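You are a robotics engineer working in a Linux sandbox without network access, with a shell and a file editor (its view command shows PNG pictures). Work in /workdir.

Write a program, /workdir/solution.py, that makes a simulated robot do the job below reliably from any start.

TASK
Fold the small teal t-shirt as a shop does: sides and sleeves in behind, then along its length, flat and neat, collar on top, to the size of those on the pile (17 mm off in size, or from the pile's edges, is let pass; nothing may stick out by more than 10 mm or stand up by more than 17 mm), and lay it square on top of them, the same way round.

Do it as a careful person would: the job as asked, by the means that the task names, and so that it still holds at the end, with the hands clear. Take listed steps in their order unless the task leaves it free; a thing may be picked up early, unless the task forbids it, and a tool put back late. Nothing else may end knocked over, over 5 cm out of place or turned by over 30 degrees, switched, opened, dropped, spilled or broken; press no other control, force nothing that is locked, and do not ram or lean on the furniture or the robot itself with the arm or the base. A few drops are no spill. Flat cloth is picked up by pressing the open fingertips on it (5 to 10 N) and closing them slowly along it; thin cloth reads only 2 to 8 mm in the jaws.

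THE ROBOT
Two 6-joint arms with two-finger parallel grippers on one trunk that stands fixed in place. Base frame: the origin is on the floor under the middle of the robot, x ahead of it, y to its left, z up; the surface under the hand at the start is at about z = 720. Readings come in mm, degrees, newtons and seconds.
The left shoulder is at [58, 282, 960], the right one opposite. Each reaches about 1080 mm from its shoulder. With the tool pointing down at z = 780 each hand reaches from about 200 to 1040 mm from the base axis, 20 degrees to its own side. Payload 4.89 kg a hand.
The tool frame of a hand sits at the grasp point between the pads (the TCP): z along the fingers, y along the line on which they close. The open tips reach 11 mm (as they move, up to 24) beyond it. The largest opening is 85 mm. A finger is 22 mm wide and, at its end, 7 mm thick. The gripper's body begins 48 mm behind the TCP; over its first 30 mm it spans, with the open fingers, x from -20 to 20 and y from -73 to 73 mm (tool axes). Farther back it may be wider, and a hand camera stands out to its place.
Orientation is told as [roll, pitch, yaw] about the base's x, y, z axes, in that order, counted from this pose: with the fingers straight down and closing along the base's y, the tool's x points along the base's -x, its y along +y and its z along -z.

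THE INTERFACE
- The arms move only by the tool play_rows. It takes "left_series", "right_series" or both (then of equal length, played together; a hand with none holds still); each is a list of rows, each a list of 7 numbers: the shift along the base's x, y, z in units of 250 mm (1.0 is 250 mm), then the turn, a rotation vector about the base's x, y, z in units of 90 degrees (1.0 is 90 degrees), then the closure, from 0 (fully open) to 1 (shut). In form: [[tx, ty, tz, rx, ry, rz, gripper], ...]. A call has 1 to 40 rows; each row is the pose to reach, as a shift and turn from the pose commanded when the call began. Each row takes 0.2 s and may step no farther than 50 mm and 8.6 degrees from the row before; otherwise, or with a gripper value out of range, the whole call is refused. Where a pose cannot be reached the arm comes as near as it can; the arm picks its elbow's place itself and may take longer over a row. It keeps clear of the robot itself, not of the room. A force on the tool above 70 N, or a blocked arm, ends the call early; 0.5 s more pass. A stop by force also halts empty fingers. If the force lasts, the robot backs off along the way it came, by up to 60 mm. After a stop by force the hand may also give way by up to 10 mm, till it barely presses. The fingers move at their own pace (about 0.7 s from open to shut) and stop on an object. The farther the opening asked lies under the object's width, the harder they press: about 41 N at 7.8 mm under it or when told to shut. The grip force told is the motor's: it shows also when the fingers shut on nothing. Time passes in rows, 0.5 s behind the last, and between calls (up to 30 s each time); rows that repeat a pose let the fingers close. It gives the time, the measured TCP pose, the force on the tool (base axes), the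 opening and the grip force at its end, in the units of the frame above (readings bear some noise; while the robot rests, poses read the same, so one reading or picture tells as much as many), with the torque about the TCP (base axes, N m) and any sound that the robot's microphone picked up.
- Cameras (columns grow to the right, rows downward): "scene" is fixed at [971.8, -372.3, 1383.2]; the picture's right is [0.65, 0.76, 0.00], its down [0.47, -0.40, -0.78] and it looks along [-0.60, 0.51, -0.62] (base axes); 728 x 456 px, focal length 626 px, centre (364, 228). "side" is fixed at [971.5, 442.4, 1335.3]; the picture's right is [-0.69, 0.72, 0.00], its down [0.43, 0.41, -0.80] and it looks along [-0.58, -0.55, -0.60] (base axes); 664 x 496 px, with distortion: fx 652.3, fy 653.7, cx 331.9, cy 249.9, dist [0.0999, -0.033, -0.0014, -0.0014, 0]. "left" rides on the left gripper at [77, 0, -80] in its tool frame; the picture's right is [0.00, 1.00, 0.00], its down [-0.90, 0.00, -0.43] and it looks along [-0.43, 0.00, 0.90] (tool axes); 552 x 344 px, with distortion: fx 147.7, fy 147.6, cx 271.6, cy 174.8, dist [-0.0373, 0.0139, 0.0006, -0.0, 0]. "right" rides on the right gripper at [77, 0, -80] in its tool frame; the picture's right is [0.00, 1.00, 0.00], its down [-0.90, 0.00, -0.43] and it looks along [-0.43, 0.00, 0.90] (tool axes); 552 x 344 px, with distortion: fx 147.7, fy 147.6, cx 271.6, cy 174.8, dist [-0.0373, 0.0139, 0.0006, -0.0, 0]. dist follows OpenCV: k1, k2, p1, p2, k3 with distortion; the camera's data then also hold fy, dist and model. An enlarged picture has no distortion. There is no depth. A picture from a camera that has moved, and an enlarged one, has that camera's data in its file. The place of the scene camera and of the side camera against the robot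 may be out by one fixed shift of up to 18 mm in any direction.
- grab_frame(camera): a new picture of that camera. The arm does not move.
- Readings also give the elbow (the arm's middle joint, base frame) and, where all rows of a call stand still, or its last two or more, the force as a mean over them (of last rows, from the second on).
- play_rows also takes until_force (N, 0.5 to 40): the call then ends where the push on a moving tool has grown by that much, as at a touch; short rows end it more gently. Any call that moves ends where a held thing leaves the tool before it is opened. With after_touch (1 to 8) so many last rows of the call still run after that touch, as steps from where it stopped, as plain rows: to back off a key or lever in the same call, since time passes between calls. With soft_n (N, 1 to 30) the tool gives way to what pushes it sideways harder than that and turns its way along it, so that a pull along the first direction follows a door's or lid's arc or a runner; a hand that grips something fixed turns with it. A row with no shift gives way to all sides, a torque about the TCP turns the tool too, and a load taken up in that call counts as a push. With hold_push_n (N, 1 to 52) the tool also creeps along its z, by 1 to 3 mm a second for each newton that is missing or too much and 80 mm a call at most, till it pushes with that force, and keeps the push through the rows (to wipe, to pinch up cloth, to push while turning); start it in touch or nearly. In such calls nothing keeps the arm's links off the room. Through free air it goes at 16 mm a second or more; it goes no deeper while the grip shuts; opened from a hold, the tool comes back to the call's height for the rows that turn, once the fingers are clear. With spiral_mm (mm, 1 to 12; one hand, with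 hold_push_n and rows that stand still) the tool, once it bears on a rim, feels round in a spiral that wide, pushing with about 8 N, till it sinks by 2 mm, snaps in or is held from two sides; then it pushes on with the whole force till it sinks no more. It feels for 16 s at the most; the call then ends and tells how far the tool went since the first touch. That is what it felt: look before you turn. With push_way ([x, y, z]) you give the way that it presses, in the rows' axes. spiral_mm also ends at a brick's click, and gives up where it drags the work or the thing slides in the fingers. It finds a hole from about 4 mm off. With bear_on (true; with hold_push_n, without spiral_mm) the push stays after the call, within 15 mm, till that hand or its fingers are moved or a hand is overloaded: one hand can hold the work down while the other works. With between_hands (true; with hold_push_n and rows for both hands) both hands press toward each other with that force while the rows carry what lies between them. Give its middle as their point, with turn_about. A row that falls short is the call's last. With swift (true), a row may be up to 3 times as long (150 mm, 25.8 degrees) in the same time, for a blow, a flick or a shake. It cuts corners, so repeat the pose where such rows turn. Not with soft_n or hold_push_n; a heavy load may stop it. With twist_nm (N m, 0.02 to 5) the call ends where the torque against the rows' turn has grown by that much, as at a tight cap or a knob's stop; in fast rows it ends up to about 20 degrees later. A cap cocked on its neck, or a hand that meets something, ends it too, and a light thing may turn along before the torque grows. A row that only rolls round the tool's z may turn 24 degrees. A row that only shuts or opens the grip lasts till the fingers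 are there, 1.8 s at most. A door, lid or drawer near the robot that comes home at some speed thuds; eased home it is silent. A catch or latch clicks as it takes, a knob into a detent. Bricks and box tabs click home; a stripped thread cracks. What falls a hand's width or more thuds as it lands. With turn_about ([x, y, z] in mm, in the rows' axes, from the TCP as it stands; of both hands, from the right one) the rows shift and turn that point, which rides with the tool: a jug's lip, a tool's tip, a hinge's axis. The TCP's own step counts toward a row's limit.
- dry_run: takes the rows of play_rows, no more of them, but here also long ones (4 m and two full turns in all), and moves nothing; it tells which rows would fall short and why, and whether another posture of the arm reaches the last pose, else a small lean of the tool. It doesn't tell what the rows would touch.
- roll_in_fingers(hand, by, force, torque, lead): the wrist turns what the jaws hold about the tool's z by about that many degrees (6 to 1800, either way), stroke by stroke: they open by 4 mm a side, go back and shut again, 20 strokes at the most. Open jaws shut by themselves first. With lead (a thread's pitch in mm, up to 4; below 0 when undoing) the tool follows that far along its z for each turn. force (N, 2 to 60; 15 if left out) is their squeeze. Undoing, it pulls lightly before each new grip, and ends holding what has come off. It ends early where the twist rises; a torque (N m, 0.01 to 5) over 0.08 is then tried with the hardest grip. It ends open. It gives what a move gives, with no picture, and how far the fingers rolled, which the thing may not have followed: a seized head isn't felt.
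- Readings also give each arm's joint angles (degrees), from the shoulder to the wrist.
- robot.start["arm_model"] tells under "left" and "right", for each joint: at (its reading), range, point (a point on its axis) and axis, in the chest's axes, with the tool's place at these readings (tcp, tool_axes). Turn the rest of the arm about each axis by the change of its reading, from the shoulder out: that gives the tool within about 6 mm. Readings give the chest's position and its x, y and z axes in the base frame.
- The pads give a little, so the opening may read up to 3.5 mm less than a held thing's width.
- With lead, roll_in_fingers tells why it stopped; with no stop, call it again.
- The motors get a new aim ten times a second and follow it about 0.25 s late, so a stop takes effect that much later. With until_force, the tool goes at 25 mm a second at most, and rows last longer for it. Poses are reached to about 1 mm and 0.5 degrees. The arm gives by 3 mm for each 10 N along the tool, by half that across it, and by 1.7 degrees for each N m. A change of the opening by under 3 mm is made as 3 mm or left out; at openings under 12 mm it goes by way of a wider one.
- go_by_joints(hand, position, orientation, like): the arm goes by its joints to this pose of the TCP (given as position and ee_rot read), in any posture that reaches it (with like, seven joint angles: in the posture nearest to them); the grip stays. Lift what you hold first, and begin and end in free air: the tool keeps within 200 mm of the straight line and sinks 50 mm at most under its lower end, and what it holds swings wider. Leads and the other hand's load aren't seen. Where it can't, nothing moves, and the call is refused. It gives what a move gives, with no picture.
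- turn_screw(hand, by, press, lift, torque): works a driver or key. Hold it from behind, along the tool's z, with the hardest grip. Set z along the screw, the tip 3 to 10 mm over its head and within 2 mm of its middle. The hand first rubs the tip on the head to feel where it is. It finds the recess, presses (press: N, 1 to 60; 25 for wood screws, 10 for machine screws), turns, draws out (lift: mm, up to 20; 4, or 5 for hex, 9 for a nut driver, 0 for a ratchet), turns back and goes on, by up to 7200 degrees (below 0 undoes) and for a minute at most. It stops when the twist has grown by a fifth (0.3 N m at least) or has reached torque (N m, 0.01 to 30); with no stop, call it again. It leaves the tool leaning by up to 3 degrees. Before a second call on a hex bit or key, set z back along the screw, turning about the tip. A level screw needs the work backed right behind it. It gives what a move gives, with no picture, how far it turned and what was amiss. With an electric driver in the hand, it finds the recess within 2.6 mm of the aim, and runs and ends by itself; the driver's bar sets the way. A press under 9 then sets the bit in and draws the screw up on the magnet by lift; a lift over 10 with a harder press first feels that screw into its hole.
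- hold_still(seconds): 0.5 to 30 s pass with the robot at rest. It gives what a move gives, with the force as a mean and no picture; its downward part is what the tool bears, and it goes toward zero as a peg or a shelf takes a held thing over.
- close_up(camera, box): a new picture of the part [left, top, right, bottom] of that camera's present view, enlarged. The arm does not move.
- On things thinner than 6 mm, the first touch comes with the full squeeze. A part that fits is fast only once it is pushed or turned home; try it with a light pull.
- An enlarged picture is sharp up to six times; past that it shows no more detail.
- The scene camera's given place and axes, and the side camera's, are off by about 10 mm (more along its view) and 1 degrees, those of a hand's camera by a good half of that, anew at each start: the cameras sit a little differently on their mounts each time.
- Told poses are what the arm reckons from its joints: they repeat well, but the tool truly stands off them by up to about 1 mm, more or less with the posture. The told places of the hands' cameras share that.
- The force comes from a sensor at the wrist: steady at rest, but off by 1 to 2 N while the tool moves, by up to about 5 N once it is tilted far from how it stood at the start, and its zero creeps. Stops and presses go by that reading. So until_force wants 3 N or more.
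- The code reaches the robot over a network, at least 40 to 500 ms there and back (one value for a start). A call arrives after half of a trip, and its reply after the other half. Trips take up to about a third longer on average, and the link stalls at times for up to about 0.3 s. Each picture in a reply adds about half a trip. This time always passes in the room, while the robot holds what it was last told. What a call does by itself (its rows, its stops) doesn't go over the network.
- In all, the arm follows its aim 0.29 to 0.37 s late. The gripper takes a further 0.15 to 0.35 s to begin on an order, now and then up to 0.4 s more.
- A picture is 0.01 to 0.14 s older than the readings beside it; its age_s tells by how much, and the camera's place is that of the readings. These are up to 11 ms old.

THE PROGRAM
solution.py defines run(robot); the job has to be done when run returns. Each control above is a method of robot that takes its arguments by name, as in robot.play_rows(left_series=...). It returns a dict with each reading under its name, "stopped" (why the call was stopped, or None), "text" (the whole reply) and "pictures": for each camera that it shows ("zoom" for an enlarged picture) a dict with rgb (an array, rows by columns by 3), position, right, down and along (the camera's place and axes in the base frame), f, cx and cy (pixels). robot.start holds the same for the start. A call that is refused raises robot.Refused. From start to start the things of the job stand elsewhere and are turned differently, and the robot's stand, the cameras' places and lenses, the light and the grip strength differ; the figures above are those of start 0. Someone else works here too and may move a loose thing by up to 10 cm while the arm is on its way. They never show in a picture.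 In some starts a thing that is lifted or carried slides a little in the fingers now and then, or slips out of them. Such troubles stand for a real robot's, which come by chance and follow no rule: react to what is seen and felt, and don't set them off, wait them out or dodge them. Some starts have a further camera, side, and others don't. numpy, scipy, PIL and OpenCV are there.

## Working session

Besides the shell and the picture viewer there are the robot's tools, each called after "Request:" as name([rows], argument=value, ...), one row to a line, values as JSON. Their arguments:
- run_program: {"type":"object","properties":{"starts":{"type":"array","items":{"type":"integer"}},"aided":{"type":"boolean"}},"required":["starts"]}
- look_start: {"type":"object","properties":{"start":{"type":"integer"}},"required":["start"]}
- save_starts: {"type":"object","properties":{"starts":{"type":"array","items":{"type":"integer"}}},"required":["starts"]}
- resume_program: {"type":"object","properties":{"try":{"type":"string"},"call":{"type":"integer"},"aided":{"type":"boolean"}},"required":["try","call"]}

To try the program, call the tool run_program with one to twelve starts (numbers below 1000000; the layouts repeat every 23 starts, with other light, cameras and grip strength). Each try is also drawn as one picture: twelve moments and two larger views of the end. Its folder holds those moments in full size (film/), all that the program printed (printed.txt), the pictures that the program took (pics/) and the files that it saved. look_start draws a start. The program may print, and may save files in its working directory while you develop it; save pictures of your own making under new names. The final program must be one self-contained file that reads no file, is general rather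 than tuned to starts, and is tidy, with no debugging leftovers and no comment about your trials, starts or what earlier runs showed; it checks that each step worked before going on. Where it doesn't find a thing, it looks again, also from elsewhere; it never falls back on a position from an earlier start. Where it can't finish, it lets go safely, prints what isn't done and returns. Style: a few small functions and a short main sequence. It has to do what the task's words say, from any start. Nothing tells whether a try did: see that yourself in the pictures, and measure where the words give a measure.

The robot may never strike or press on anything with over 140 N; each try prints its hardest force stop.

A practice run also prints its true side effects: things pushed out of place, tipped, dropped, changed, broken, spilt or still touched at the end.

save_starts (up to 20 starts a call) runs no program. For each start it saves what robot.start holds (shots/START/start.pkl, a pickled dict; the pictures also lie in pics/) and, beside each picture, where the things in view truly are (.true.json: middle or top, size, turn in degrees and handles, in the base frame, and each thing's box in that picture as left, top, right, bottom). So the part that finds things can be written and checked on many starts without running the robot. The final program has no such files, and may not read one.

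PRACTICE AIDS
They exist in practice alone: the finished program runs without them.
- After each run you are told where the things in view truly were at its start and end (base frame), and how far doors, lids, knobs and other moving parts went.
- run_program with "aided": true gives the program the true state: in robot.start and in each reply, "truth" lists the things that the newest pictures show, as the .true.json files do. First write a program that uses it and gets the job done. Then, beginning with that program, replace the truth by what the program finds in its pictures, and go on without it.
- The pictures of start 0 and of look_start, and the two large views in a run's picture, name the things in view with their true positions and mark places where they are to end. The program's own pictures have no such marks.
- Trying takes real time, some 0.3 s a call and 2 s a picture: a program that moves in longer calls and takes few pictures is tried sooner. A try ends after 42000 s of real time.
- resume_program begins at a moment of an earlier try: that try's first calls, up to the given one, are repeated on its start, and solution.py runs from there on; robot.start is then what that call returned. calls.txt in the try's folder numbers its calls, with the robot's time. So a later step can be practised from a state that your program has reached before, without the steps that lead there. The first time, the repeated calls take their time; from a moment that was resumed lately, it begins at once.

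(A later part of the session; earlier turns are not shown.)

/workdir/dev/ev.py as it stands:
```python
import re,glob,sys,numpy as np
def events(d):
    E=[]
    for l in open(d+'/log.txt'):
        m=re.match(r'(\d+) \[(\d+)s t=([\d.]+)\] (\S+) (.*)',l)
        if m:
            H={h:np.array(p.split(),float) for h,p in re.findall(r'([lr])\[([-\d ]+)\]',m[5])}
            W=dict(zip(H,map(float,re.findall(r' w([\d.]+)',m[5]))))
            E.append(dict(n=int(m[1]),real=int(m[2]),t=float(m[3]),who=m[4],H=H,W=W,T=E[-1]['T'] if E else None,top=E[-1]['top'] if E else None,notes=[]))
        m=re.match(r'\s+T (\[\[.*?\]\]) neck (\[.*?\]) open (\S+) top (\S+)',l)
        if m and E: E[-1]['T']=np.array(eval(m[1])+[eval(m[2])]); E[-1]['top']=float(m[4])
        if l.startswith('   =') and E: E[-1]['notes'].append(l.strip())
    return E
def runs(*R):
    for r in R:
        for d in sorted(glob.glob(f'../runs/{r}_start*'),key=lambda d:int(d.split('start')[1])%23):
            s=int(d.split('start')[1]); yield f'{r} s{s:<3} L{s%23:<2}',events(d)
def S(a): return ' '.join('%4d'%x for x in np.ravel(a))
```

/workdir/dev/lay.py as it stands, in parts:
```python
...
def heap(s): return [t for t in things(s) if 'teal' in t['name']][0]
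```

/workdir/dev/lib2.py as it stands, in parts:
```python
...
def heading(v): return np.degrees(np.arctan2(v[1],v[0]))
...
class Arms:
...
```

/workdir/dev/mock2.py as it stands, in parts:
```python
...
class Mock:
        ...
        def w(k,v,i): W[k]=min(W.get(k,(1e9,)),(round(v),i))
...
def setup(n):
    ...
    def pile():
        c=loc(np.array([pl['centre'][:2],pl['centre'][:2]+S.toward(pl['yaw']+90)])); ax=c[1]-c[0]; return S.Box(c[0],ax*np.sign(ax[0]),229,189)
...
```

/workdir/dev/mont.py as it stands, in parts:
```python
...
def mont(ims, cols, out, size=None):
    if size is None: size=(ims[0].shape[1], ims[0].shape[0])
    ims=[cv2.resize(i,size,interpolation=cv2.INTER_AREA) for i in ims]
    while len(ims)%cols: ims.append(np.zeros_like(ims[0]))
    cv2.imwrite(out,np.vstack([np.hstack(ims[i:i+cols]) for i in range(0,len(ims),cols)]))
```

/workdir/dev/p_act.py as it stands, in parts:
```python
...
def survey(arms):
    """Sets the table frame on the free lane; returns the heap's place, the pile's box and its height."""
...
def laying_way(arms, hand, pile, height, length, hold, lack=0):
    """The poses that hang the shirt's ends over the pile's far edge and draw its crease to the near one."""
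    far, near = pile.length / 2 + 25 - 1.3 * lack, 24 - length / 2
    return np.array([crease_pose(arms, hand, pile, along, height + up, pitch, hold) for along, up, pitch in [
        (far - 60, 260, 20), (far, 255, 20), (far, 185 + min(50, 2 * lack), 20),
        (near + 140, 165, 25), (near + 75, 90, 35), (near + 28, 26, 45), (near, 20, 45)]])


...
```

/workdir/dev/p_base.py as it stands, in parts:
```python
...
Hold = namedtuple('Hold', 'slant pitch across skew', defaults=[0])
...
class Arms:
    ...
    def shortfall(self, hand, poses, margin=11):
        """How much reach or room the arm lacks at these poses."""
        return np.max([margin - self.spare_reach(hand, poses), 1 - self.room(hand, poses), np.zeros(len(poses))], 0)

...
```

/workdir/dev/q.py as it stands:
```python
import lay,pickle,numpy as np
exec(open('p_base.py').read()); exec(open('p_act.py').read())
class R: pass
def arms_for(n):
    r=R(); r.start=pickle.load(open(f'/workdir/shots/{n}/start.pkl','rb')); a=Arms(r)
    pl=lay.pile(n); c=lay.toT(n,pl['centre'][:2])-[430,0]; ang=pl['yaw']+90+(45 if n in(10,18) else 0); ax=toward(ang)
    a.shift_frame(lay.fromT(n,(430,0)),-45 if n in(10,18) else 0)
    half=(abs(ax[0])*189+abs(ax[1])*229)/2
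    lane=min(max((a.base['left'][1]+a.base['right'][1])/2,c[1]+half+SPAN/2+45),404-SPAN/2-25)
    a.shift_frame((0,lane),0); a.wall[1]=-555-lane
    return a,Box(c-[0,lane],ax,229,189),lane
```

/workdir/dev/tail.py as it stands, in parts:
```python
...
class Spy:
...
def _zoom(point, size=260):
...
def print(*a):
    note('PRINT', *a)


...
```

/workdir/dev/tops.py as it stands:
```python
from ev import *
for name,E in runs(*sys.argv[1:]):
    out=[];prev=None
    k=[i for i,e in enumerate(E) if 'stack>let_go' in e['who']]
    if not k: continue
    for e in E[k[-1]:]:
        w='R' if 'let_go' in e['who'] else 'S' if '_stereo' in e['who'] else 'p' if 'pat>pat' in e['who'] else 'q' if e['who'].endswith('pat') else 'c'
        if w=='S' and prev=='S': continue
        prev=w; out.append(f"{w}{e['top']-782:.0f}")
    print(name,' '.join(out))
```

```bash
cd /workdir/dev; cat end.py; python3 end.py 030; python3 tops.py 030; grep -H "PRINT\|Traceback\|would meet" ../runs/030_*/log.txt | cut -c1-260
```

```text
import sys
from fin import *
exec(open('p_act.py').read())
def last_pile(L):
    m=re.findall(r'= look_at_pile Box\(centre=\((.*?)\), axis=\((.*?)\), length=\((.*?)\), width=\((.*?)\)\)',L)[-1]
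    return Box(*[np.array(eval(x)) for x in m])
if __name__=='__main__':
  run=sys.argv[1]; S=sys.argv[2:] or sorted([d.split('start')[1] for d in glob.glob(f'../runs/{run}_start*')],key=int); ims=[]
  for s in S:
    d=f'../runs/{run}_start{s}'; a,P=pics(d); L=open(d+'/log.txt').read(); m=packet_of(L)
    fn=[p for p in P if 'check_result' in p[1]][-1:]
    if not fn: print(s,'no end',re.findall('PRINT.*',L)); continue
    h=m[-1]; pile=last_pile(L); b=framed(a,pile.centre,pile.axis); p=fn[0]
    pts=shirt_points(b,dict(load(p[2]),hand=p[3]),h+12,centre=(0,0),half=(170,150),res=1.0)
    x=np.percentile(pts[:,0],(.03,99.97)); y=np.percentile(pts[:,1],(.03,99.97))
    pr=profile(pts,np.zeros(2),AHEAD,[-85,-40,0,40,75])
    sh=[pts[abs(pts[:,1]-c)<3][:,0].max() for c in(72,-72)]
    out='s%-3s size %3.0f x %3.0f | near %3.0f far %3.0f left %3.0f right %3.0f | L %s R %s shoulders %3.0f %3.0f'%(s,np.ptp(x),np.ptp(y),-x[0]-114.5,x[1]-114.5,y[1]-94.5,-y[0]-94.5,(pr[:,1]-94.5).round().astype(int),(-pr[:,0]-94.5).round().astype(int),*sh)
    t=re.findall(r'^      T (\[\[.*?\]\]) neck (\[.*?\]) open \S+ top (\S+)',L,re.M)
    if t:
        Q=np.array(eval(t[-1][0])+[eval(t[-1][1])],float); F=lambda q:'(%d %d)'%((q[:2]-pile.centre)@pile.axis,(q[:2]-pile.centre)@perp(pile.axis))
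        out+=' hem '+F(Q[0])+F(Q[1])+' neck '+F(Q[4])+' top %d'%(float(t[-1][2])-782)
    print(out)
    im=tile(b,p[2],p[3],(0,0),(150,125),0.8,h+12,f's{s}',0); cv2.rectangle(im,(156-118,187-143),(156+118,187+143),(255,255,255),1); ims.append(im)
  mont(ims,6,'v.png',(312,375))
s992 size 231 x 174 | near  -2 far   4 left  -6 right -10 | L [-12 -12  -6 -10 -18] R [-14 -12 -16 -14  -8] shoulders 110 114 hem (79 32)(73 1) neck (111 -4) top 33
s996 size 229 x 193 | near   2 far  -2 left   4 right   0 | L [-4 -6 -2  0  2] R [-8 -4  0  2  2] shoulders 105 102 hem (86 57)(80 -37) neck (105 -8) top 29
s998 size 233 x 184 | near  -2 far   6 left   2 right  -6 | L [-14  -6  -2   0   2] R [-16 -14 -12 -10  -6] shoulders 113 108 hem (95 26)(88 -31) neck (110 17) top 29
s1000 size 229 x 178 | near   0 far  -0 left -14 right   2 | L [-16 -12 -12 -12 -16] R [-14  -6  -2   0   4] shoulders 107 103 hem (89 -1)(82 -27) neck (105 -6) top 32
s1002 size 235 x 203 | near   0 far   5 left   6 right   8 | L [-2  0  2  6  8] R [-14  -6   0   6   8] shoulders 106 106 hem (93 55)(82 -42) neck (110 0) top 33
s1003 size 236 x 190 | near  -2 far   8 left  -2 right   2 | L [-12  -8  -8  -2   0] R [-12  -6  -4   2  -2] shoulders 109 108 hem (99 32)(76 -35) neck (114 6) top 31
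s1007 size 226 x 189 | near  16 far -20 left   0 right  -0 | L [-8 -6  0  2 -2] R [-4 -4 -2  0 -4] shoulders  84  87 hem (56 41)(55 -18) neck (87 -6) top 31
s1009 size 237 x 179 | near   4 far   4 left -10 right  -0 | L [-16 -14 -12 -10 -10] R [-16 -10  -2  -4   0] shoulders 111 107 hem (84 17)(32 -39) neck (115 -1) top 36
s1021 size 234 x 186 | near  -2 far   8 left  -6 right   4 | L [ -8 -10 -10  -8  -6] R [-16  -4  -2   2   4] shoulders 111 111 hem (90 31)(71 -60) neck (119 1) top 31
s1025 size 230 x 198 | near  -2 far   2 left   6 right   2 | L [-4  0  2  6  6] R [-12  -2   4   0  -6] shoulders 108 102 hem (97 48)(81 -65) neck (105 13) top 28
s1030 size 226 x 202 | near  10 far -14 left  18 right  -4 | L [-4  0 10 18 16] R [-20 -20 -10  -4 -16] shoulders  95  77 hem (94 64)(68 -29) neck (91 0) top 34
s1053 size 238 x 193 | near  20 far -10 left  -8 right  12 | L [ -6 -10 -12 -10 -12] R [-10  -2   6  14   2] shoulders  94  93 hem (73 31)(44 -26) neck (87 -28) top 31
030 s992 L3  R46 p46 p46 p46 p42 p42 p42 p42 p33 q33 c33 c33
030 s996 L7  R35 c35 p35 p34 p34 p32 p32 p32 p32 p29 q29 c29 c29
030 s998 L9  R36 c36 p36 p34 p34 p32 p32 p31 p31 p29 q29 c29 c29
030 s1021 L9  R35 c35 p35 p34 p34 p34 p34 p34 p34 p31 q31 c31 c31
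030 s1000 L11 R42 p42 p39 p39 p36 p36 p36 p36 p32 q32 c32 c32
030 s1025 L13 R35 c35 p35 p32 p32 p31 p31 p29 p29 p28 q28 c28 c28
030 s1002 L13 R37 c37 p37 p37 p37 p37 p37 p37 p37 p33 q33 c33 c33
030 s1003 L14 R40 c40 p40 p37 p37 p37 p37 p31 p31 p31 q31 c31 c31
030 s1030 L18 R45 c46 p46 p35 p35 p36 p36 p35 p35 p34 q34 c34 c34
030 s1007 L18 R39 c39 p39 p39 p39 p37 p37 p37 p37 p31 q31 c31 c31
030 s1053 L18 R35 c38 p38 p35 p35 p34 p34 p32 p32 p31 q31 c31 c31
030 s1009 L20 R39 c39 p39 p36 p36 p36 p36 p36 p36 p36 q36 c36 c36
../runs/030_start1007/log.txt:144 [4118s t=314.4] stack>stack>let_go l[138 -261 92 -86 -11 -28] F[-0.2 2.5 0.9] w26.0 r[136 -397 90 92 -13 2] F[0.8 -0.7 0.1] w26.0  ['left hand out of reach, approached as far as the arm can: row 3 (row 3: the arm would meet th
../runs/030_start1007/log.txt:PRINT Not done: the shirt lies on the pile, but is off the pile's size or edges
../runs/030_start1030/log.txt:144 [4229s t=329.9] stack>stack>let_go l[136 -259 87 -86 -13 -26] F[0.5 0.7 1.3] w26.0 r[134 -393 86 91 -17 4] F[-0.6 0.4 -0.2] w26.0  ['left hand out of reach, approached as far as the arm can: row 4 (row 4: the arm would meet th
../runs/030_start1030/log.txt:PRINT Not done: the shirt lies on the pile, but is off the pile's size or edges
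../runs/030_start1053/log.txt:144 [4193s t=323.3] stack>stack>let_go l[133 -260 87 -87 -13 -28] F[0.7 -1.6 1.0] w26.5 r[128 -395 86 91 -17 2] F[0.6 -0.6 -0.5] w25.5  ['left hand out of reach, approached as far as the arm can: row 5 (row 5: the arm would meet t
../runs/030_start1053/log.txt:PRINT Not done: the shirt lies on the pile, but is off the pile's size or edges
```

View /workdir/dev/v.png

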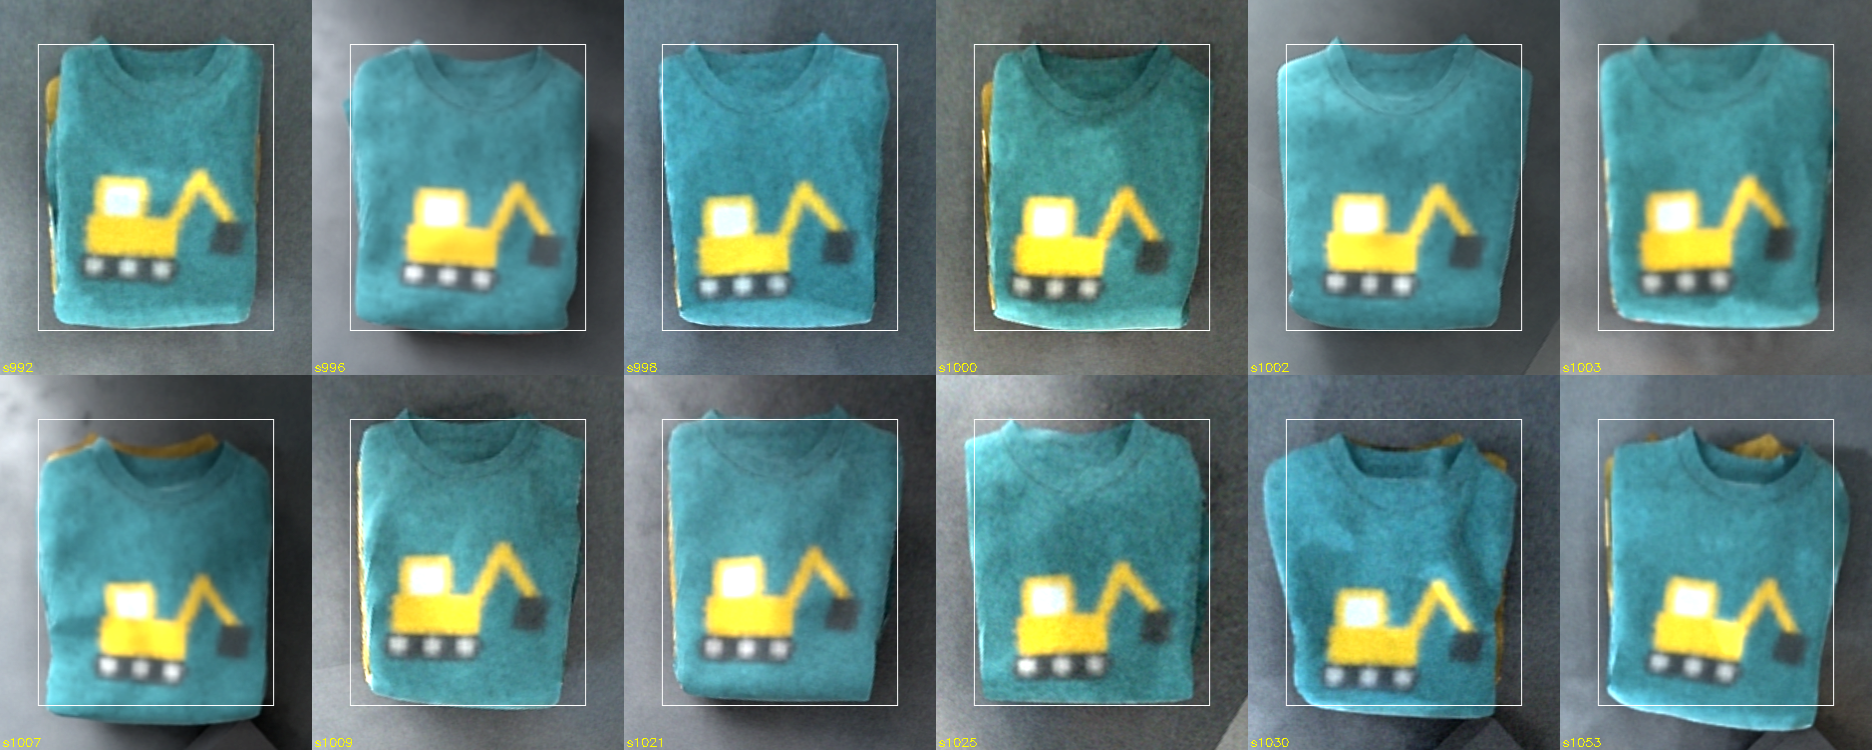

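```bash
cd /workdir/dev; for s in 992 1000; do echo == $s; grep -n "stack\|packet\|strip\|bounds" ../runs/030_start$s/log.txt | cut -c1-230; ls ../runs/030_start$s/pics | tail -22 | grep png; done; cat mont.py; cat fin.py | head -60
```

```text
== 992
157:   = bounds [81, 77, 75, 71, 72, 70]
195:   = bounds [71, 71, 73, 77, 78, 74]
196:   = strip Box(centre=array([246.808,  -6.699]), axis=array([-0.997,  0.071]), length=np.float64(436.157887830376), width=np.float64(154.61028766159498))
217:   = packet Box(centre=array([141.39140977,   0.82870287]), axis=array([ 0.99745994, -0.07122963]), length=np.float64(221.92644362704468), width=np.float64(154.61028766159498)) Box(centre=array([ 202.77868566, -387.98594845]),
218:120 [3342s t=247.6] stack>pinch>approach l[250 385 300 0 0 0] F[-0.8 -0.5 0.4] w85.1 r[239 -6 109 86 -9 0] F[0.0 0.1 0.1] w40.9  
219:121 [3371s t=249.5] stack>pinch>touch_down r[240 -6 2 86 -9 0] F[-1.3 -0.6 7.3] w41.2  
222:122 [3449s t=251.5] stack>pinch r[239 -6 16 86 -9 0] F[-0.2 0.5 0.3] w5.6  
224:123 [3545s t=254.6] stack r[171 -1 323 86 0 0] F[-0.3 -0.4 -0.9] w5.6  
226:124 close_up scene _run_code>stack>_zoom
228:125 close_up side _run_code>stack>_zoom
230:126 [3826s t=262.7] stack r[116 -383 83 87 45 -3] F[-0.9 -2.1 -2.0] w5.6  
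232:127 [3884s t=264.8] stack>let_go r[81 -380 152 87 45 -3] F[-2.2 -2.1 -2.4] w26.5  
129_right.png
134_zoom.png
136_zoom.png
137_zoom.png
144_zoom.png
147_zoom.png
152_zoom.png
153_zoom.png
168_zoom.png
169_zoom.png
171_zoom.png
== 1000
158:   = bounds [86, 86, 83, 83, 81, 76]
195:   = bounds [80, 81, 79, 77, 77, 76]
196:   = strip Box(centre=array([280.,  -0.]), axis=array([-1., -0.]), length=np.float64(439.0), width=np.float64(164.0))
197:106 [2595s t=199.9] fold>strip_in_reach>approach l[474 58 70 -90 0 -9] F[-0.1 -0.5 0.0] w12.2 r[473 -61 70 90 0 9] F[-0.4 -1.2 -0.3] w12.2  
198:107 [2686s t=205.6] fold>strip_in_reach l[318 66 35 -90 0 -9] F[-0.3 0.3 -0.5] w12.2 r[318 -68 36 90 0 9] F[0.2 -0.7 -0.7] w12.2  
200:108 [2691s t=211.7] fold>strip_in_reach>look>view_from>approach l[249 385 300 0 0 0] F[-0.3 0.2 0.0] w85.0 r[278 1 385 0 0 0] F[0.0 -0.3 0.1] w84.7  
201:109 close_up right fold>strip_in_reach>look>view_from
202:   = strip Box(centre=array([279.,   0.]), axis=array([-1., -0.]), length=np.float64(437.0), width=np.float64(166.0))
231:   = packet Box(centre=array([1.71500000e+02, 2.33146835e-15]), axis=array([1., 0.]), length=np.float64(219.0), width=np.float64(166.0)) Box(centre=array([ 305.15864897, -401.09655369]), axis=array([ 0.99654576, -0.08304547]),
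232:128 [2964s t=253.1] stack>pinch>approach l[250 384 300 0 0 0] F[-0.3 0.2 -0.1] w84.7 r[267 1 106 90 -9 0] F[-0.6 -0.8 0.9] w40.9  
233:129 [2994s t=254.8] stack>pinch>touch_down r[269 1 2 90 -9 0] F[-0.3 -1.7 15.8] w42.0  
236:130 [3061s t=256.6] stack>pinch r[267 1 13 90 -9 0] F[-0.3 -0.6 1.1] w6.3  
238:131 [3146s t=259.5] stack r[200 0 318 90 0 0] F[-0.1 -0.4 -0.4] w6.3  
240:132 close_up scene _run_code>stack>_zoom
242:133 close_up side _run_code>stack>_zoom
244:134 [3405s t=267.8] stack r[219 -394 78 85 44 -4] F[0.7 -1.5 -2.8] w5.9  
246:135 [3459s t=269.7] stack>let_go r[185 -391 148 85 42 -4] F[0.1 -1.1 -3.3] w25.9  
136_zoom.png
138_zoom.png
139_zoom.png
147_zoom.png
149_zoom.png
157_zoom.png
163_zoom.png
164_zoom.png
178_zoom.png
179_zoom.png
181_zoom.png
import cv2, numpy as np, sys
def mont(ims, cols, out, size=None):
    if size is None: size=(ims[0].shape[1], ims[0].shape[0])
    ims=[cv2.resize(i,size,interpolation=cv2.INTER_AREA) for i in ims]
    while len(ims)%cols: ims.append(np.zeros_like(ims[0]))
    cv2.imwrite(out,np.vstack([np.hstack(ims[i:i+cols]) for i in range(0,len(ims),cols)]))
import sys
from lk import *
def packet_of(L):
    m=re.findall(r'= packet Box\(centre=array\((.*?)\), axis=array\((.*?)\), length=(.*?), width=(.*?)\) Box\(centre=array\((.*?)\), axis=array\((.*?)\), length=(.*?), width=(.*?)\) (.*)',L)
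    return [np.array(eval(x)) for x in m[-1]] if m else None
def framed(a,cc,aa):
    b=Arms.__new__(Arms); b.origin=a.origin+a.turn.apply([*cc,0]); b.turn=a.turn*Rotation.from_euler('z',heading(aa),degrees=True); b.mount=a.mount; return b
if __name__=='__main__':
    run=sys.argv[1]; S=sys.argv[2:] or sorted([d.split('start')[1] for d in glob.glob(f'../runs/{run}_start*')],key=int)
    ims=[]
    for s in S:
        d=f'../runs/{run}_start{s}'; a,P=pics(d); L=open(d+'/log.txt').read(); m=packet_of(L)
        if not m: continue
        c,ax,ln,w,pc,pax,pl,pw,h=m
        pk=[p for p in P if 'fold_length' in p[1]][-1:]; fn=[p for p in P if 'check_result' in p[1]][-1:]
        if not fn: continue
        for p,cc,aa,z in((pk[0],c,ax,14),(fn[0],pc,pax,h+10)):
            im=tile(framed(a,cc,aa),p[2],p[3],(0,0),(150,125),1.0,z,f's{s}',0); cv2.rectangle(im,(125-94,150-114),(125+94,150+114),(255,255,255),1); ims.append(im)
    mont(ims,6,'v.png',(250,300))
```

```bash
cd /workdir/dev; python3 hc3.py 030; python3 - <<'P'
import re
L=open('../runs/030_start996/log.txt').read().split('\n')
for l in L:
    m=re.findall(r'F\[(.*?)\]',l)
    if m and max(abs(float(x)) for f in m for x in f.split()[:2])>6: print(l[:240])
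P
```

```text
tip station: flat, after edge, after sleeve (L | R) ; hem corners out: strip, packet, hung, end
030 s992 L3  -
030 s996 L7    78  115   60  |   74  115   66  ; hemx  -21  -14  gap    4  pk   21   26  hung   50   30  z   16   23
030 s998 L9    95  164  101  |   89  146   84  ; hemx  -11  -15  gap  -17  pk    9   20  hung   22   19  z   11   24
030 s1021 L9    79  140   74  |   73  117   62  ; hemx  -15  -27  gap   13  pk   24   33  hung   27   43  z   17   39
030 s1000 L11 -
030 s1025 L13  108  174  106  |   99  156   97  ; hemx  -17   -9  gap   -2  pk   21   40  hung   37   52  z   11   19
030 s1002 L13  103  179  106  |   89  143   93  ; hemx  -15  -20  gap   -5  pk   60   12  hung   43   35  z   17   26
030 s1003 L14  102  171  105  |   73  115   60  ; hemx  -17  -15  gap   11  pk    0   29  hung   33   23  z   19   26
030 s1030 L18  109  165   99  |   79  127   74  ; hemx  -13   -9  gap   22  pk -136  145  hung    2   30  z   11   21
030 s1007 L18   96  149   93  |   80  121   78  ; hemx  -13  -11  gap   13  pk -107  131  hung   14   28  z   21   22
030 s1053 L18  102  162   90  |   76  114   76  ; hemx  -16  -10  gap    9  pk -115  115  hung    3   32  z   23   20
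030 s1009 L20   88  150   85  |   62  103   47  ; hemx  -11  -20  gap  -20  pk   -5   29  hung   12   44  z    8   22
```

```bash
cd /workdir/dev; python3 - <<'P'
import cv2
from mont import mont
F=[f'../runs/030_start992/pics/{n}_zoom.png' for n in(152,153,168,169)]+[f'../runs/030_start1000/pics/{n}_zoom.png' for n in(163,164,178,179)]
import glob
for s in (998,):
    Z=sorted(glob.glob(f'../runs/030_start{s}/pics/*_zoom.png')); F+=Z[-5:-1]
mont([cv2.imread(f) for f in F],4,'v.png',(480,384))
P
sed -n 215,236p ../runs/030_start992/log.txt | cut -c1-200;  sed -n 231,250p ../runs/030_start1000/log.txt | cut -c1-200; grep -n "T \[" ../runs/030_start996/log.txt | head -3
```

```text
   = look_at_pile Box(centre=([ 202.78, -387.99]), axis=([ 1.  , -0.06]), length=(225.11839101222685), width=(184.53744302834207))
   = hold -4 45 0 -14 66 0
   = packet Box(centre=array([141.39140977,   0.82870287]), axis=array([ 0.99745994, -0.07122963]), length=np.float64(221.92644362704468), width=np.float64(154.61028766159498)) Box(centre=array([ 202.
120 [3342s t=247.6] stack>pinch>approach l[250 385 300 0 0 0] F[-0.8 -0.5 0.4] w85.1 r[239 -6 109 86 -9 0] F[0.0 0.1 0.1] w40.9  
121 [3371s t=249.5] stack>pinch>touch_down r[240 -6 2 86 -9 0] F[-1.3 -0.6 7.3] w41.2  
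      T [[53, 19, 4], [57, -7, 4], [123, 72, 15], [119, -61, 17]] neck [43, 7, 2] open 0.23 top 766.0
   = touch_down {'right': 7.2}
122 [3449s t=251.5] stack>pinch r[239 -6 16 86 -9 0] F[-0.2 0.5 0.3] w5.6  
      T [[69, 20, 4], [73, -4, 4], [138, 73, 14], [132, -60, 16]] neck [56, 8, 2] open 0.22 top 770.0
123 [3545s t=254.6] stack r[171 -1 323 86 0 0] F[-0.3 -0.4 -0.9] w5.6  
      T [[153, 28, 150], [144, 3, 148], [184, 66, 194], [178, -61, 197]] neck [155, 8, 123] open 0.08 top 1065.0
124 close_up scene _run_code>stack>_zoom
      T [[159, 28, 150], [150, 2, 147], [191, 64, 194], [185, -61, 197]] neck [163, 7, 122] open 0.09 top 1065.0
125 close_up side _run_code>stack>_zoom
      T [[155, 28, 150], [144, 3, 148], [188, 64, 193], [176, -62, 197]] neck [158, 8, 123] open 0.08 top 1065.0
126 [3826s t=262.7] stack r[116 -383 83 87 45 -3] F[-0.9 -2.1 -2.0] w5.6  
      T [[281, -361, 67], [274, -391, 67], [247, -316, 84], [235, -460, 79]] neck [313, -397, 64] open 0.24 top 833.0
127 [3884s t=264.8] stack>let_go r[81 -380 152 87 45 -3] F[-2.2 -2.1 -2.4] w26.5  
      T [[282, -361, 67], [274, -391, 67], [248, -316, 83], [237, -460, 79]] neck [313, -397, 64] open 0.25 top 828.0
128 [3887s t=267.4] pat>pat>approach l[250 385 300 0 0 0] F[-1.1 -0.4 0.2] w85.1 r[127 -408 118 87 0 0] F[-0.8 -0.1 0.0] w44.8  
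129 [3999s t=272.5] pat>pat r[260 -417 111 87 0 0] F[-0.6 -0.1 0.1] w44.8  
      T [[283, -360, 67], [275, -391, 67], [248, -316, 83], [238, -462, 79]] neck [314, -397, 64] open 0.25 top 828.0
   = packet Box(centre=array([1.71500000e+02, 2.33146835e-15]), axis=array([1., 0.]), length=np.float64(219.0), width=np.float64(166.0)) Box(centre=array([ 305.15864897, -401.09655369]), axis=array([ 
128 [2964s t=253.1] stack>pinch>approach l[250 384 300 0 0 0] F[-0.3 0.2 -0.1] w84.7 r[267 1 106 90 -9 0] F[-0.6 -0.8 0.9] w40.9  
129 [2994s t=254.8] stack>pinch>touch_down r[269 1 2 90 -9 0] F[-0.3 -1.7 15.8] w42.0  
      T [[83, -5, 10], [88, -16, 4], [154, 49, 14], [145, -13, 14]] neck [72, -5, 2] open 0.24 top 764.0
   = touch_down {'right': 14.9}
130 [3061s t=256.6] stack>pinch r[267 1 13 90 -9 0] F[-0.3 -0.6 1.1] w6.3  
      T [[94, -5, 10], [100, -15, 4], [166, 49, 15], [156, -14, 14]] neck [83, -6, 2] open 0.23 top 763.0
131 [3146s t=259.5] stack r[200 0 318 90 0 0] F[-0.1 -0.4 -0.4] w6.3  
      T [[174, 2, 139], [170, -22, 144], [188, 45, 197], [189, -20, 192]] neck [207, -9, 118] open 0.08 top 1061.0
132 close_up scene _run_code>stack>_zoom
      T [[180, 2, 138], [177, -21, 144], [191, 45, 197], [194, -19, 191]] neck [217, -8, 119] open 0.09 top 1061.0
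133 close_up side _run_code>stack>_zoom
      T [[187, 2, 138], [185, -22, 143], [195, 45, 197], [200, -19, 191]] neck [230, -8, 120] open 0.08 top 1061.0
134 [3405s t=267.8] stack r[219 -394 78 85 44 -4] F[0.7 -1.5 -2.8] w5.9  
      T [[393, -407, 71], [384, -432, 74], [342, -357, 75], [338, -424, 82]] neck [410, -416, 64] open 0.24 top 829.0
135 [3459s t=269.7] stack>let_go r[185 -391 148 85 42 -4] F[0.1 -1.1 -3.3] w25.9  
      T [[394, -407, 70], [385, -433, 73], [343, -357, 75], [339, -424, 82]] neck [410, -416, 64] open 0.25 top 824.0
136 [3462s t=273.0] pat>pat>approach l[250 385 300 0 0 0] F[0.1 0.0 0.4] w84.7 r[228 -420 113 85 0 0] F[0.0 -0.3 0.2] w45.1  
137 [3602s t=278.0] pat>pat r[362 -431 106 85 0 0] F[-0.1 -0.7 0.0] w45.1  
      T [[394, -407, 70], [386, -433, 69], [343, -357, 75], [337, -421, 78]] neck [411, -416, 64] open 0.25 top 821.0
5:      T [[296, -12, 1], [271, 50, 1], [254, 89, 5], [334, -86, 1]] neck [296, 111, 1] open 0.24 top 793.0
19:      T [[296, -12, 1], [270, 50, 1], [253, 89, 5], [334, -85, 1]] neck [295, 111, 1] open 0.24 top 793.0
33:      T [[296, -96, 1], [270, -34, 1], [253, 5, 5], [334, -169, 1]] neck [295, 27, 1] open 0.24 top 793.0
```

View /workdir/dev/v.png

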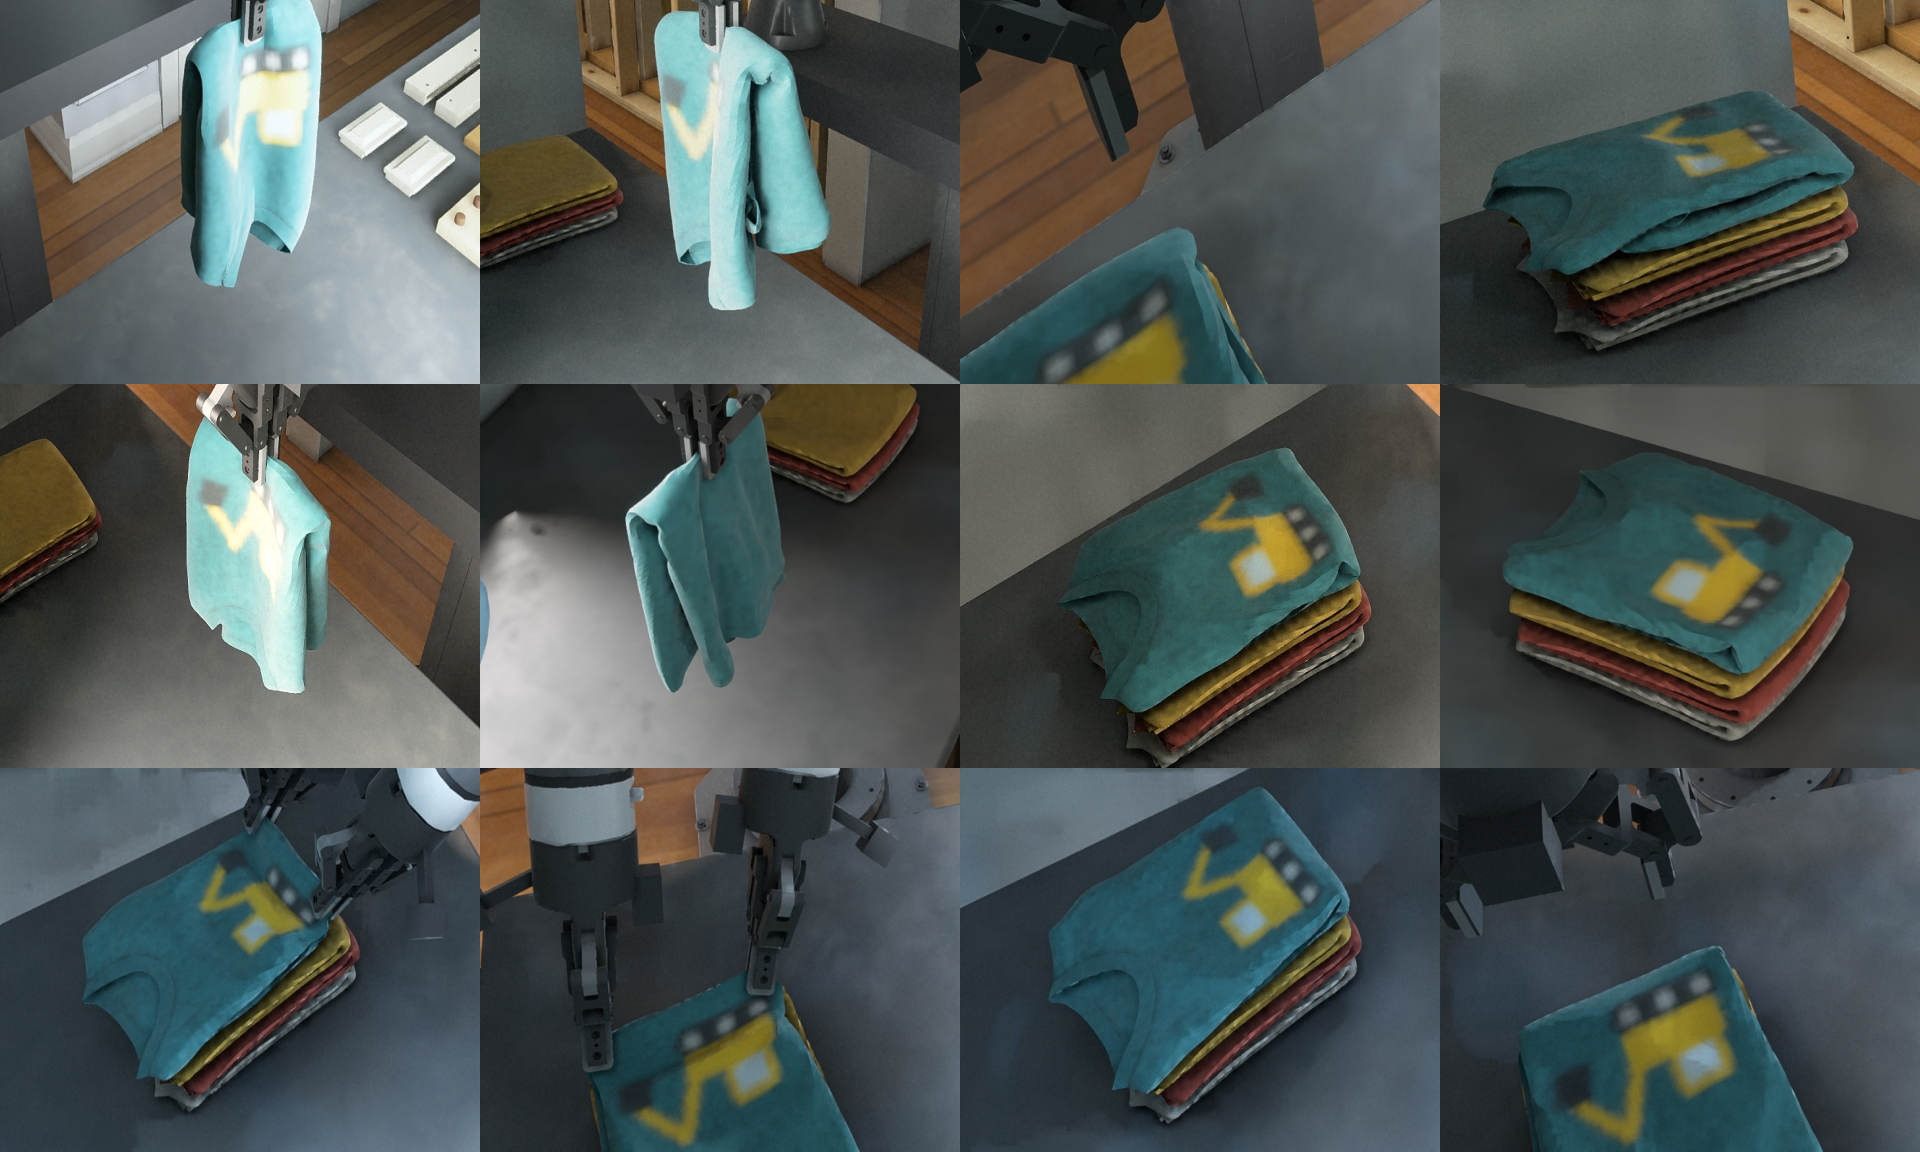

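```bash
cd /workdir/dev; cat lay.py; cat hp.py; cat > oh.py <<'E'
import sys,os,numpy as np
from mock2 import *
for n in range(23):
    S,m,st,loc=setup(n); arms=S.Arms(S.Spy(m)); heap,pile,h=S.survey(arms)
    out='L%-2d base L %s R %s heap %s pile %s %4.0f wall %4.0f |'%(n,arms.base['left'][:2].round(),arms.base['right'][:2].round(),heap.round(),pile.centre.round(),S.heading(pile.axis),arms.wall[1])
    for hand in S.HANDS:
        r=[]
        for slant in (0,-10,-20):
            hold=S.Hold(slant,45,0); w=S.laying_way(arms,hand,pile,h,229,hold)
            r.append('%3.0f'%arms.shortfall(hand,w).max())
            if slant==0: pit=(w[:,4:6]@pile.axis).round()
        out+=' %s %s %s'%(hand[0],' '.join(r),pit.astype(int))
    print(out)
E
python3 oh.py
```

```text
import json,glob,numpy as np,pickle
SH={0:(0,0),1:(-50,-50),2:(-50,50),3:(0,0),4:(100,-100),5:(0,50),6:(0,100),7:(100,0),8:(-50,100),9:(100,150),10:(106,35),11:(-100,-200),12:(50,-50),13:(150,50),14:(-50,50),15:(0,150),16:(0,50),17:(-50,-150),18:(-35,35),19:(0,-100),20:(100,50),21:(-50,-50),22:(50,-50)}
def frameT(s):
    s%=23; a=np.radians(-45 if s in(10,18) else 0); return np.array(SH[s],float),np.array([[np.cos(a),np.sin(a)],[-np.sin(a),np.cos(a)]])
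def fromT(s,p): o,R=frameT(s); return np.asarray(p,float)@R+o
def toT(s,p): o,R=frameT(s); return (np.asarray(p,float)[...,:2]-o)@R.T
def things(s):
    T={}
    for f in glob.glob(f'/workdir/shots/{s%23}/pics/*.true.json'):
        for t in json.load(open(f))['things']: T[(t['name'],tuple(t['centre']))]=t
    return list(T.values())
def pile(s): return sorted([t for t in things(s) if 'folded' in t['name']],key=lambda t:-t['centre'][2])[0]
def heap(s): return [t for t in things(s) if 'teal' in t['name']][0]
from q import *
import sys
for n in range(23):
    a,pile,lane=arms_for(n)
    try: g=hem_place(a,pile)
    except Failed as e: print(n,'fail'); continue
    gap=min(clearance(pile,(x,g[1]-(SPAN/2 if x<g[0]-250 else 165))) for x in range(0,g[0],20))
    mins=min(strain(a,390,l) for l in range(-100,1,10))
    print(n,g,'strain',round(strain(a,*g)),'gap',round(gap),'min strain',round(mins),'pile',pile.centre.round(),'lane',round(lane), {h:a.base[h][:2].round().tolist() for h in HANDS})
L0  base L [-370.  312.] R [-370. -528.] heap [266. -86.] pile [ 324. -398.]   -7 wall -662 | l  56  33  16 [68 68 64 48 35 45 45] r   0   0   0 [20 20 20 25 35 45 45]
L1  base L [-320.  336.] R [-320. -504.] heap [ 285. -138.] pile [ 175. -388.]   -3 wall -688 | l   1   0   0 [26 37 31 25 35 36 30] r   0   0   0 [20 20 20 25 35 45 33]
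L2  base L [-320.  275.] R [-320. -565.] heap [ 263. -111.] pile [ 214. -388.]    2 wall -650 | l   0   0   0 [20 29 21 25 35 45 45] r   0   0   0 [20 20 20 25 35 45 45]
L3  base L [-370.  326.] R [-370. -514.] heap [222. -37.] pile [ 209. -392.]   -4 wall -649 | l   0   0   0 [40 56 49 25 35 45 45] r   0   0   0 [20 20 20 25 35 45 45]
L4  base L [-470.  386.] R [-470. -454.] heap [ 199. -124.] pile [ 227. -376.]   -6 wall -688 | l  99  74  55 [67 67 64 61 43 45 45] r   0   0   0 [20 20 20 25 35 45 45]
L5  base L [-370.  236.] R [-370. -604.] heap [ 207. -163.] pile [ 339. -378.]  -17 wall -688 | l   0   0   0 [38 59 53 25 35 45 45] r   0   0   0 [20 20 20 25 35 45 45]
L6  base L [-370.  186.] R [-370. -654.] heap [ 283. -129.] pile [ 326. -338.]   -4 wall -688 | l   0   0   0 [23 35 29 25 35 45 45] r   0   0   0 [20 20 20 25 35 45 45]
L7  base L [-470.  286.] R [-470. -554.] heap [277. -91.] pile [ 312. -357.]    9 wall -688 | l  84  56  34 [65 65 62 59 39 45 45] r   0   0   0 [20 20 20 25 35 45 45]
L8  base L [-320.  197.] R [-320. -643.] heap [292. -46.] pile [ 306. -396.]    6 wall -677 | l   0   0   0 [22 32 26 25 35 45 45] r   0   0   0 [14 14 20 15 35 45 45]
L9  base L [-470.  145.] R [-470. -695.] heap [270. -24.] pile [ 294. -405.]   11 wall -679 | l  12   0   0 [47 67 62 30 35 45 45] r  14   0   0 [20 23 23 33 20 45 57]
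L10 base L [-735.  123.] R [-141. -471.] heap [272. -53.] pile [ 298. -401.]    9 wall -671 | l 219 198 183 [68 68 65 62 42 30 30] r  70  71  49 [20 20 20 25 35 30 57]
L11 base L [-270.  486.] R [-270. -354.] heap [263. -85.] pile [ 333. -437.]   -5 wall -688 | l 176 148 124 [63 63 60 59 56 52 51] r   0   0   0 [20 20 20 25 35 45 45]
L12 base L [-420.  348.] R [-420. -492.] heap [278. -66.] pile [ 272. -409.]   14 wall -677 | l 106  76  48 [64 64 61 60 55 51 50] r   0   0   0 [20 20 20 25 35 45 45]
L13 base L [-520.  236.] R [-520. -604.] heap [200. -96.] pile [ 227. -412.]   31 wall -688 | l  76  45  14 [67 65 62 63 56 48 45] r  19   0   0 [20 20 20 25 26 57 51]
L14 base L [-320.  257.] R [-320. -583.] heap [ 302. -142.] pile [ 193. -403.]   10 wall -667 | l   0   0   0 [20 23 20 25 35 44 36] r   0   0   0 [20 20 20 25 35 45 44]
L15 base L [-370.  136.] R [-370. -704.] heap [ 288. -141.] pile [ 277. -363.]   33 wall -688 | l   0   0   0 [20 20 20 25 35 45 45] r  36  14   0 [13 17 20 10 20 30 30]
L16 base L [-370.  236.] R [-370. -604.] heap [222. -51.] pile [ 260. -387.]   20 wall -688 | l   0   0   0 [32 41 32 25 35 45 45] r   0   0   0 [20 20 20 25 35 45 43]
L17 base L [-320.  436.] R [-320. -404.] heap [ 212. -102.] pile [ 259. -368.]  -27 wall -688 | l  45  28  19 [61 70 67 40 35 45 45] r   0   0   0 [20 20 20 25 35 45 45]
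L18 base L [-635.  205.] R [ -41. -389.] heap [ 260. -115.] pile [ 286. -354.]    1 wall -688 | l 221 181 141 [43 68 65 30 20 30 30] r  63  80  59 [20 20 20 25 20 32 30]
L19 base L [-370.  420.] R [-370. -420.] heap [209. -99.] pile [ 327. -414.]   -3 wall -654 | l 157 130 109 [65 65 62 61 56 53 53] r   0   0   0 [20 20 20 25 35 45 45]
L20 base L [-470.  236.] R [-470. -604.] heap [ 199. -123.] pile [ 237. -356.]  -12 wall -688 | l   0   0   0 [35 51 45 25 35 45 45] r   0   0   0 [20 20 20 25 35 45 45]
L21 base L [-320.  336.] R [-320. -504.] heap [ 275. -108.] pile [ 270. -377.]    0 wall -688 | l   0   0   0 [41 62 51 25 35 45 45] r   0   0   0 [20 20 20 25 35 45 45]
L22 base L [-420.  372.] R [-420. -468.] heap [207. -68.] pile [ 203. -408.]   13 wall -652 | l  81  50  21 [65 64 61 60 56 51 48] r   0   0   0 [20 20 20 25 35 45 45]
```

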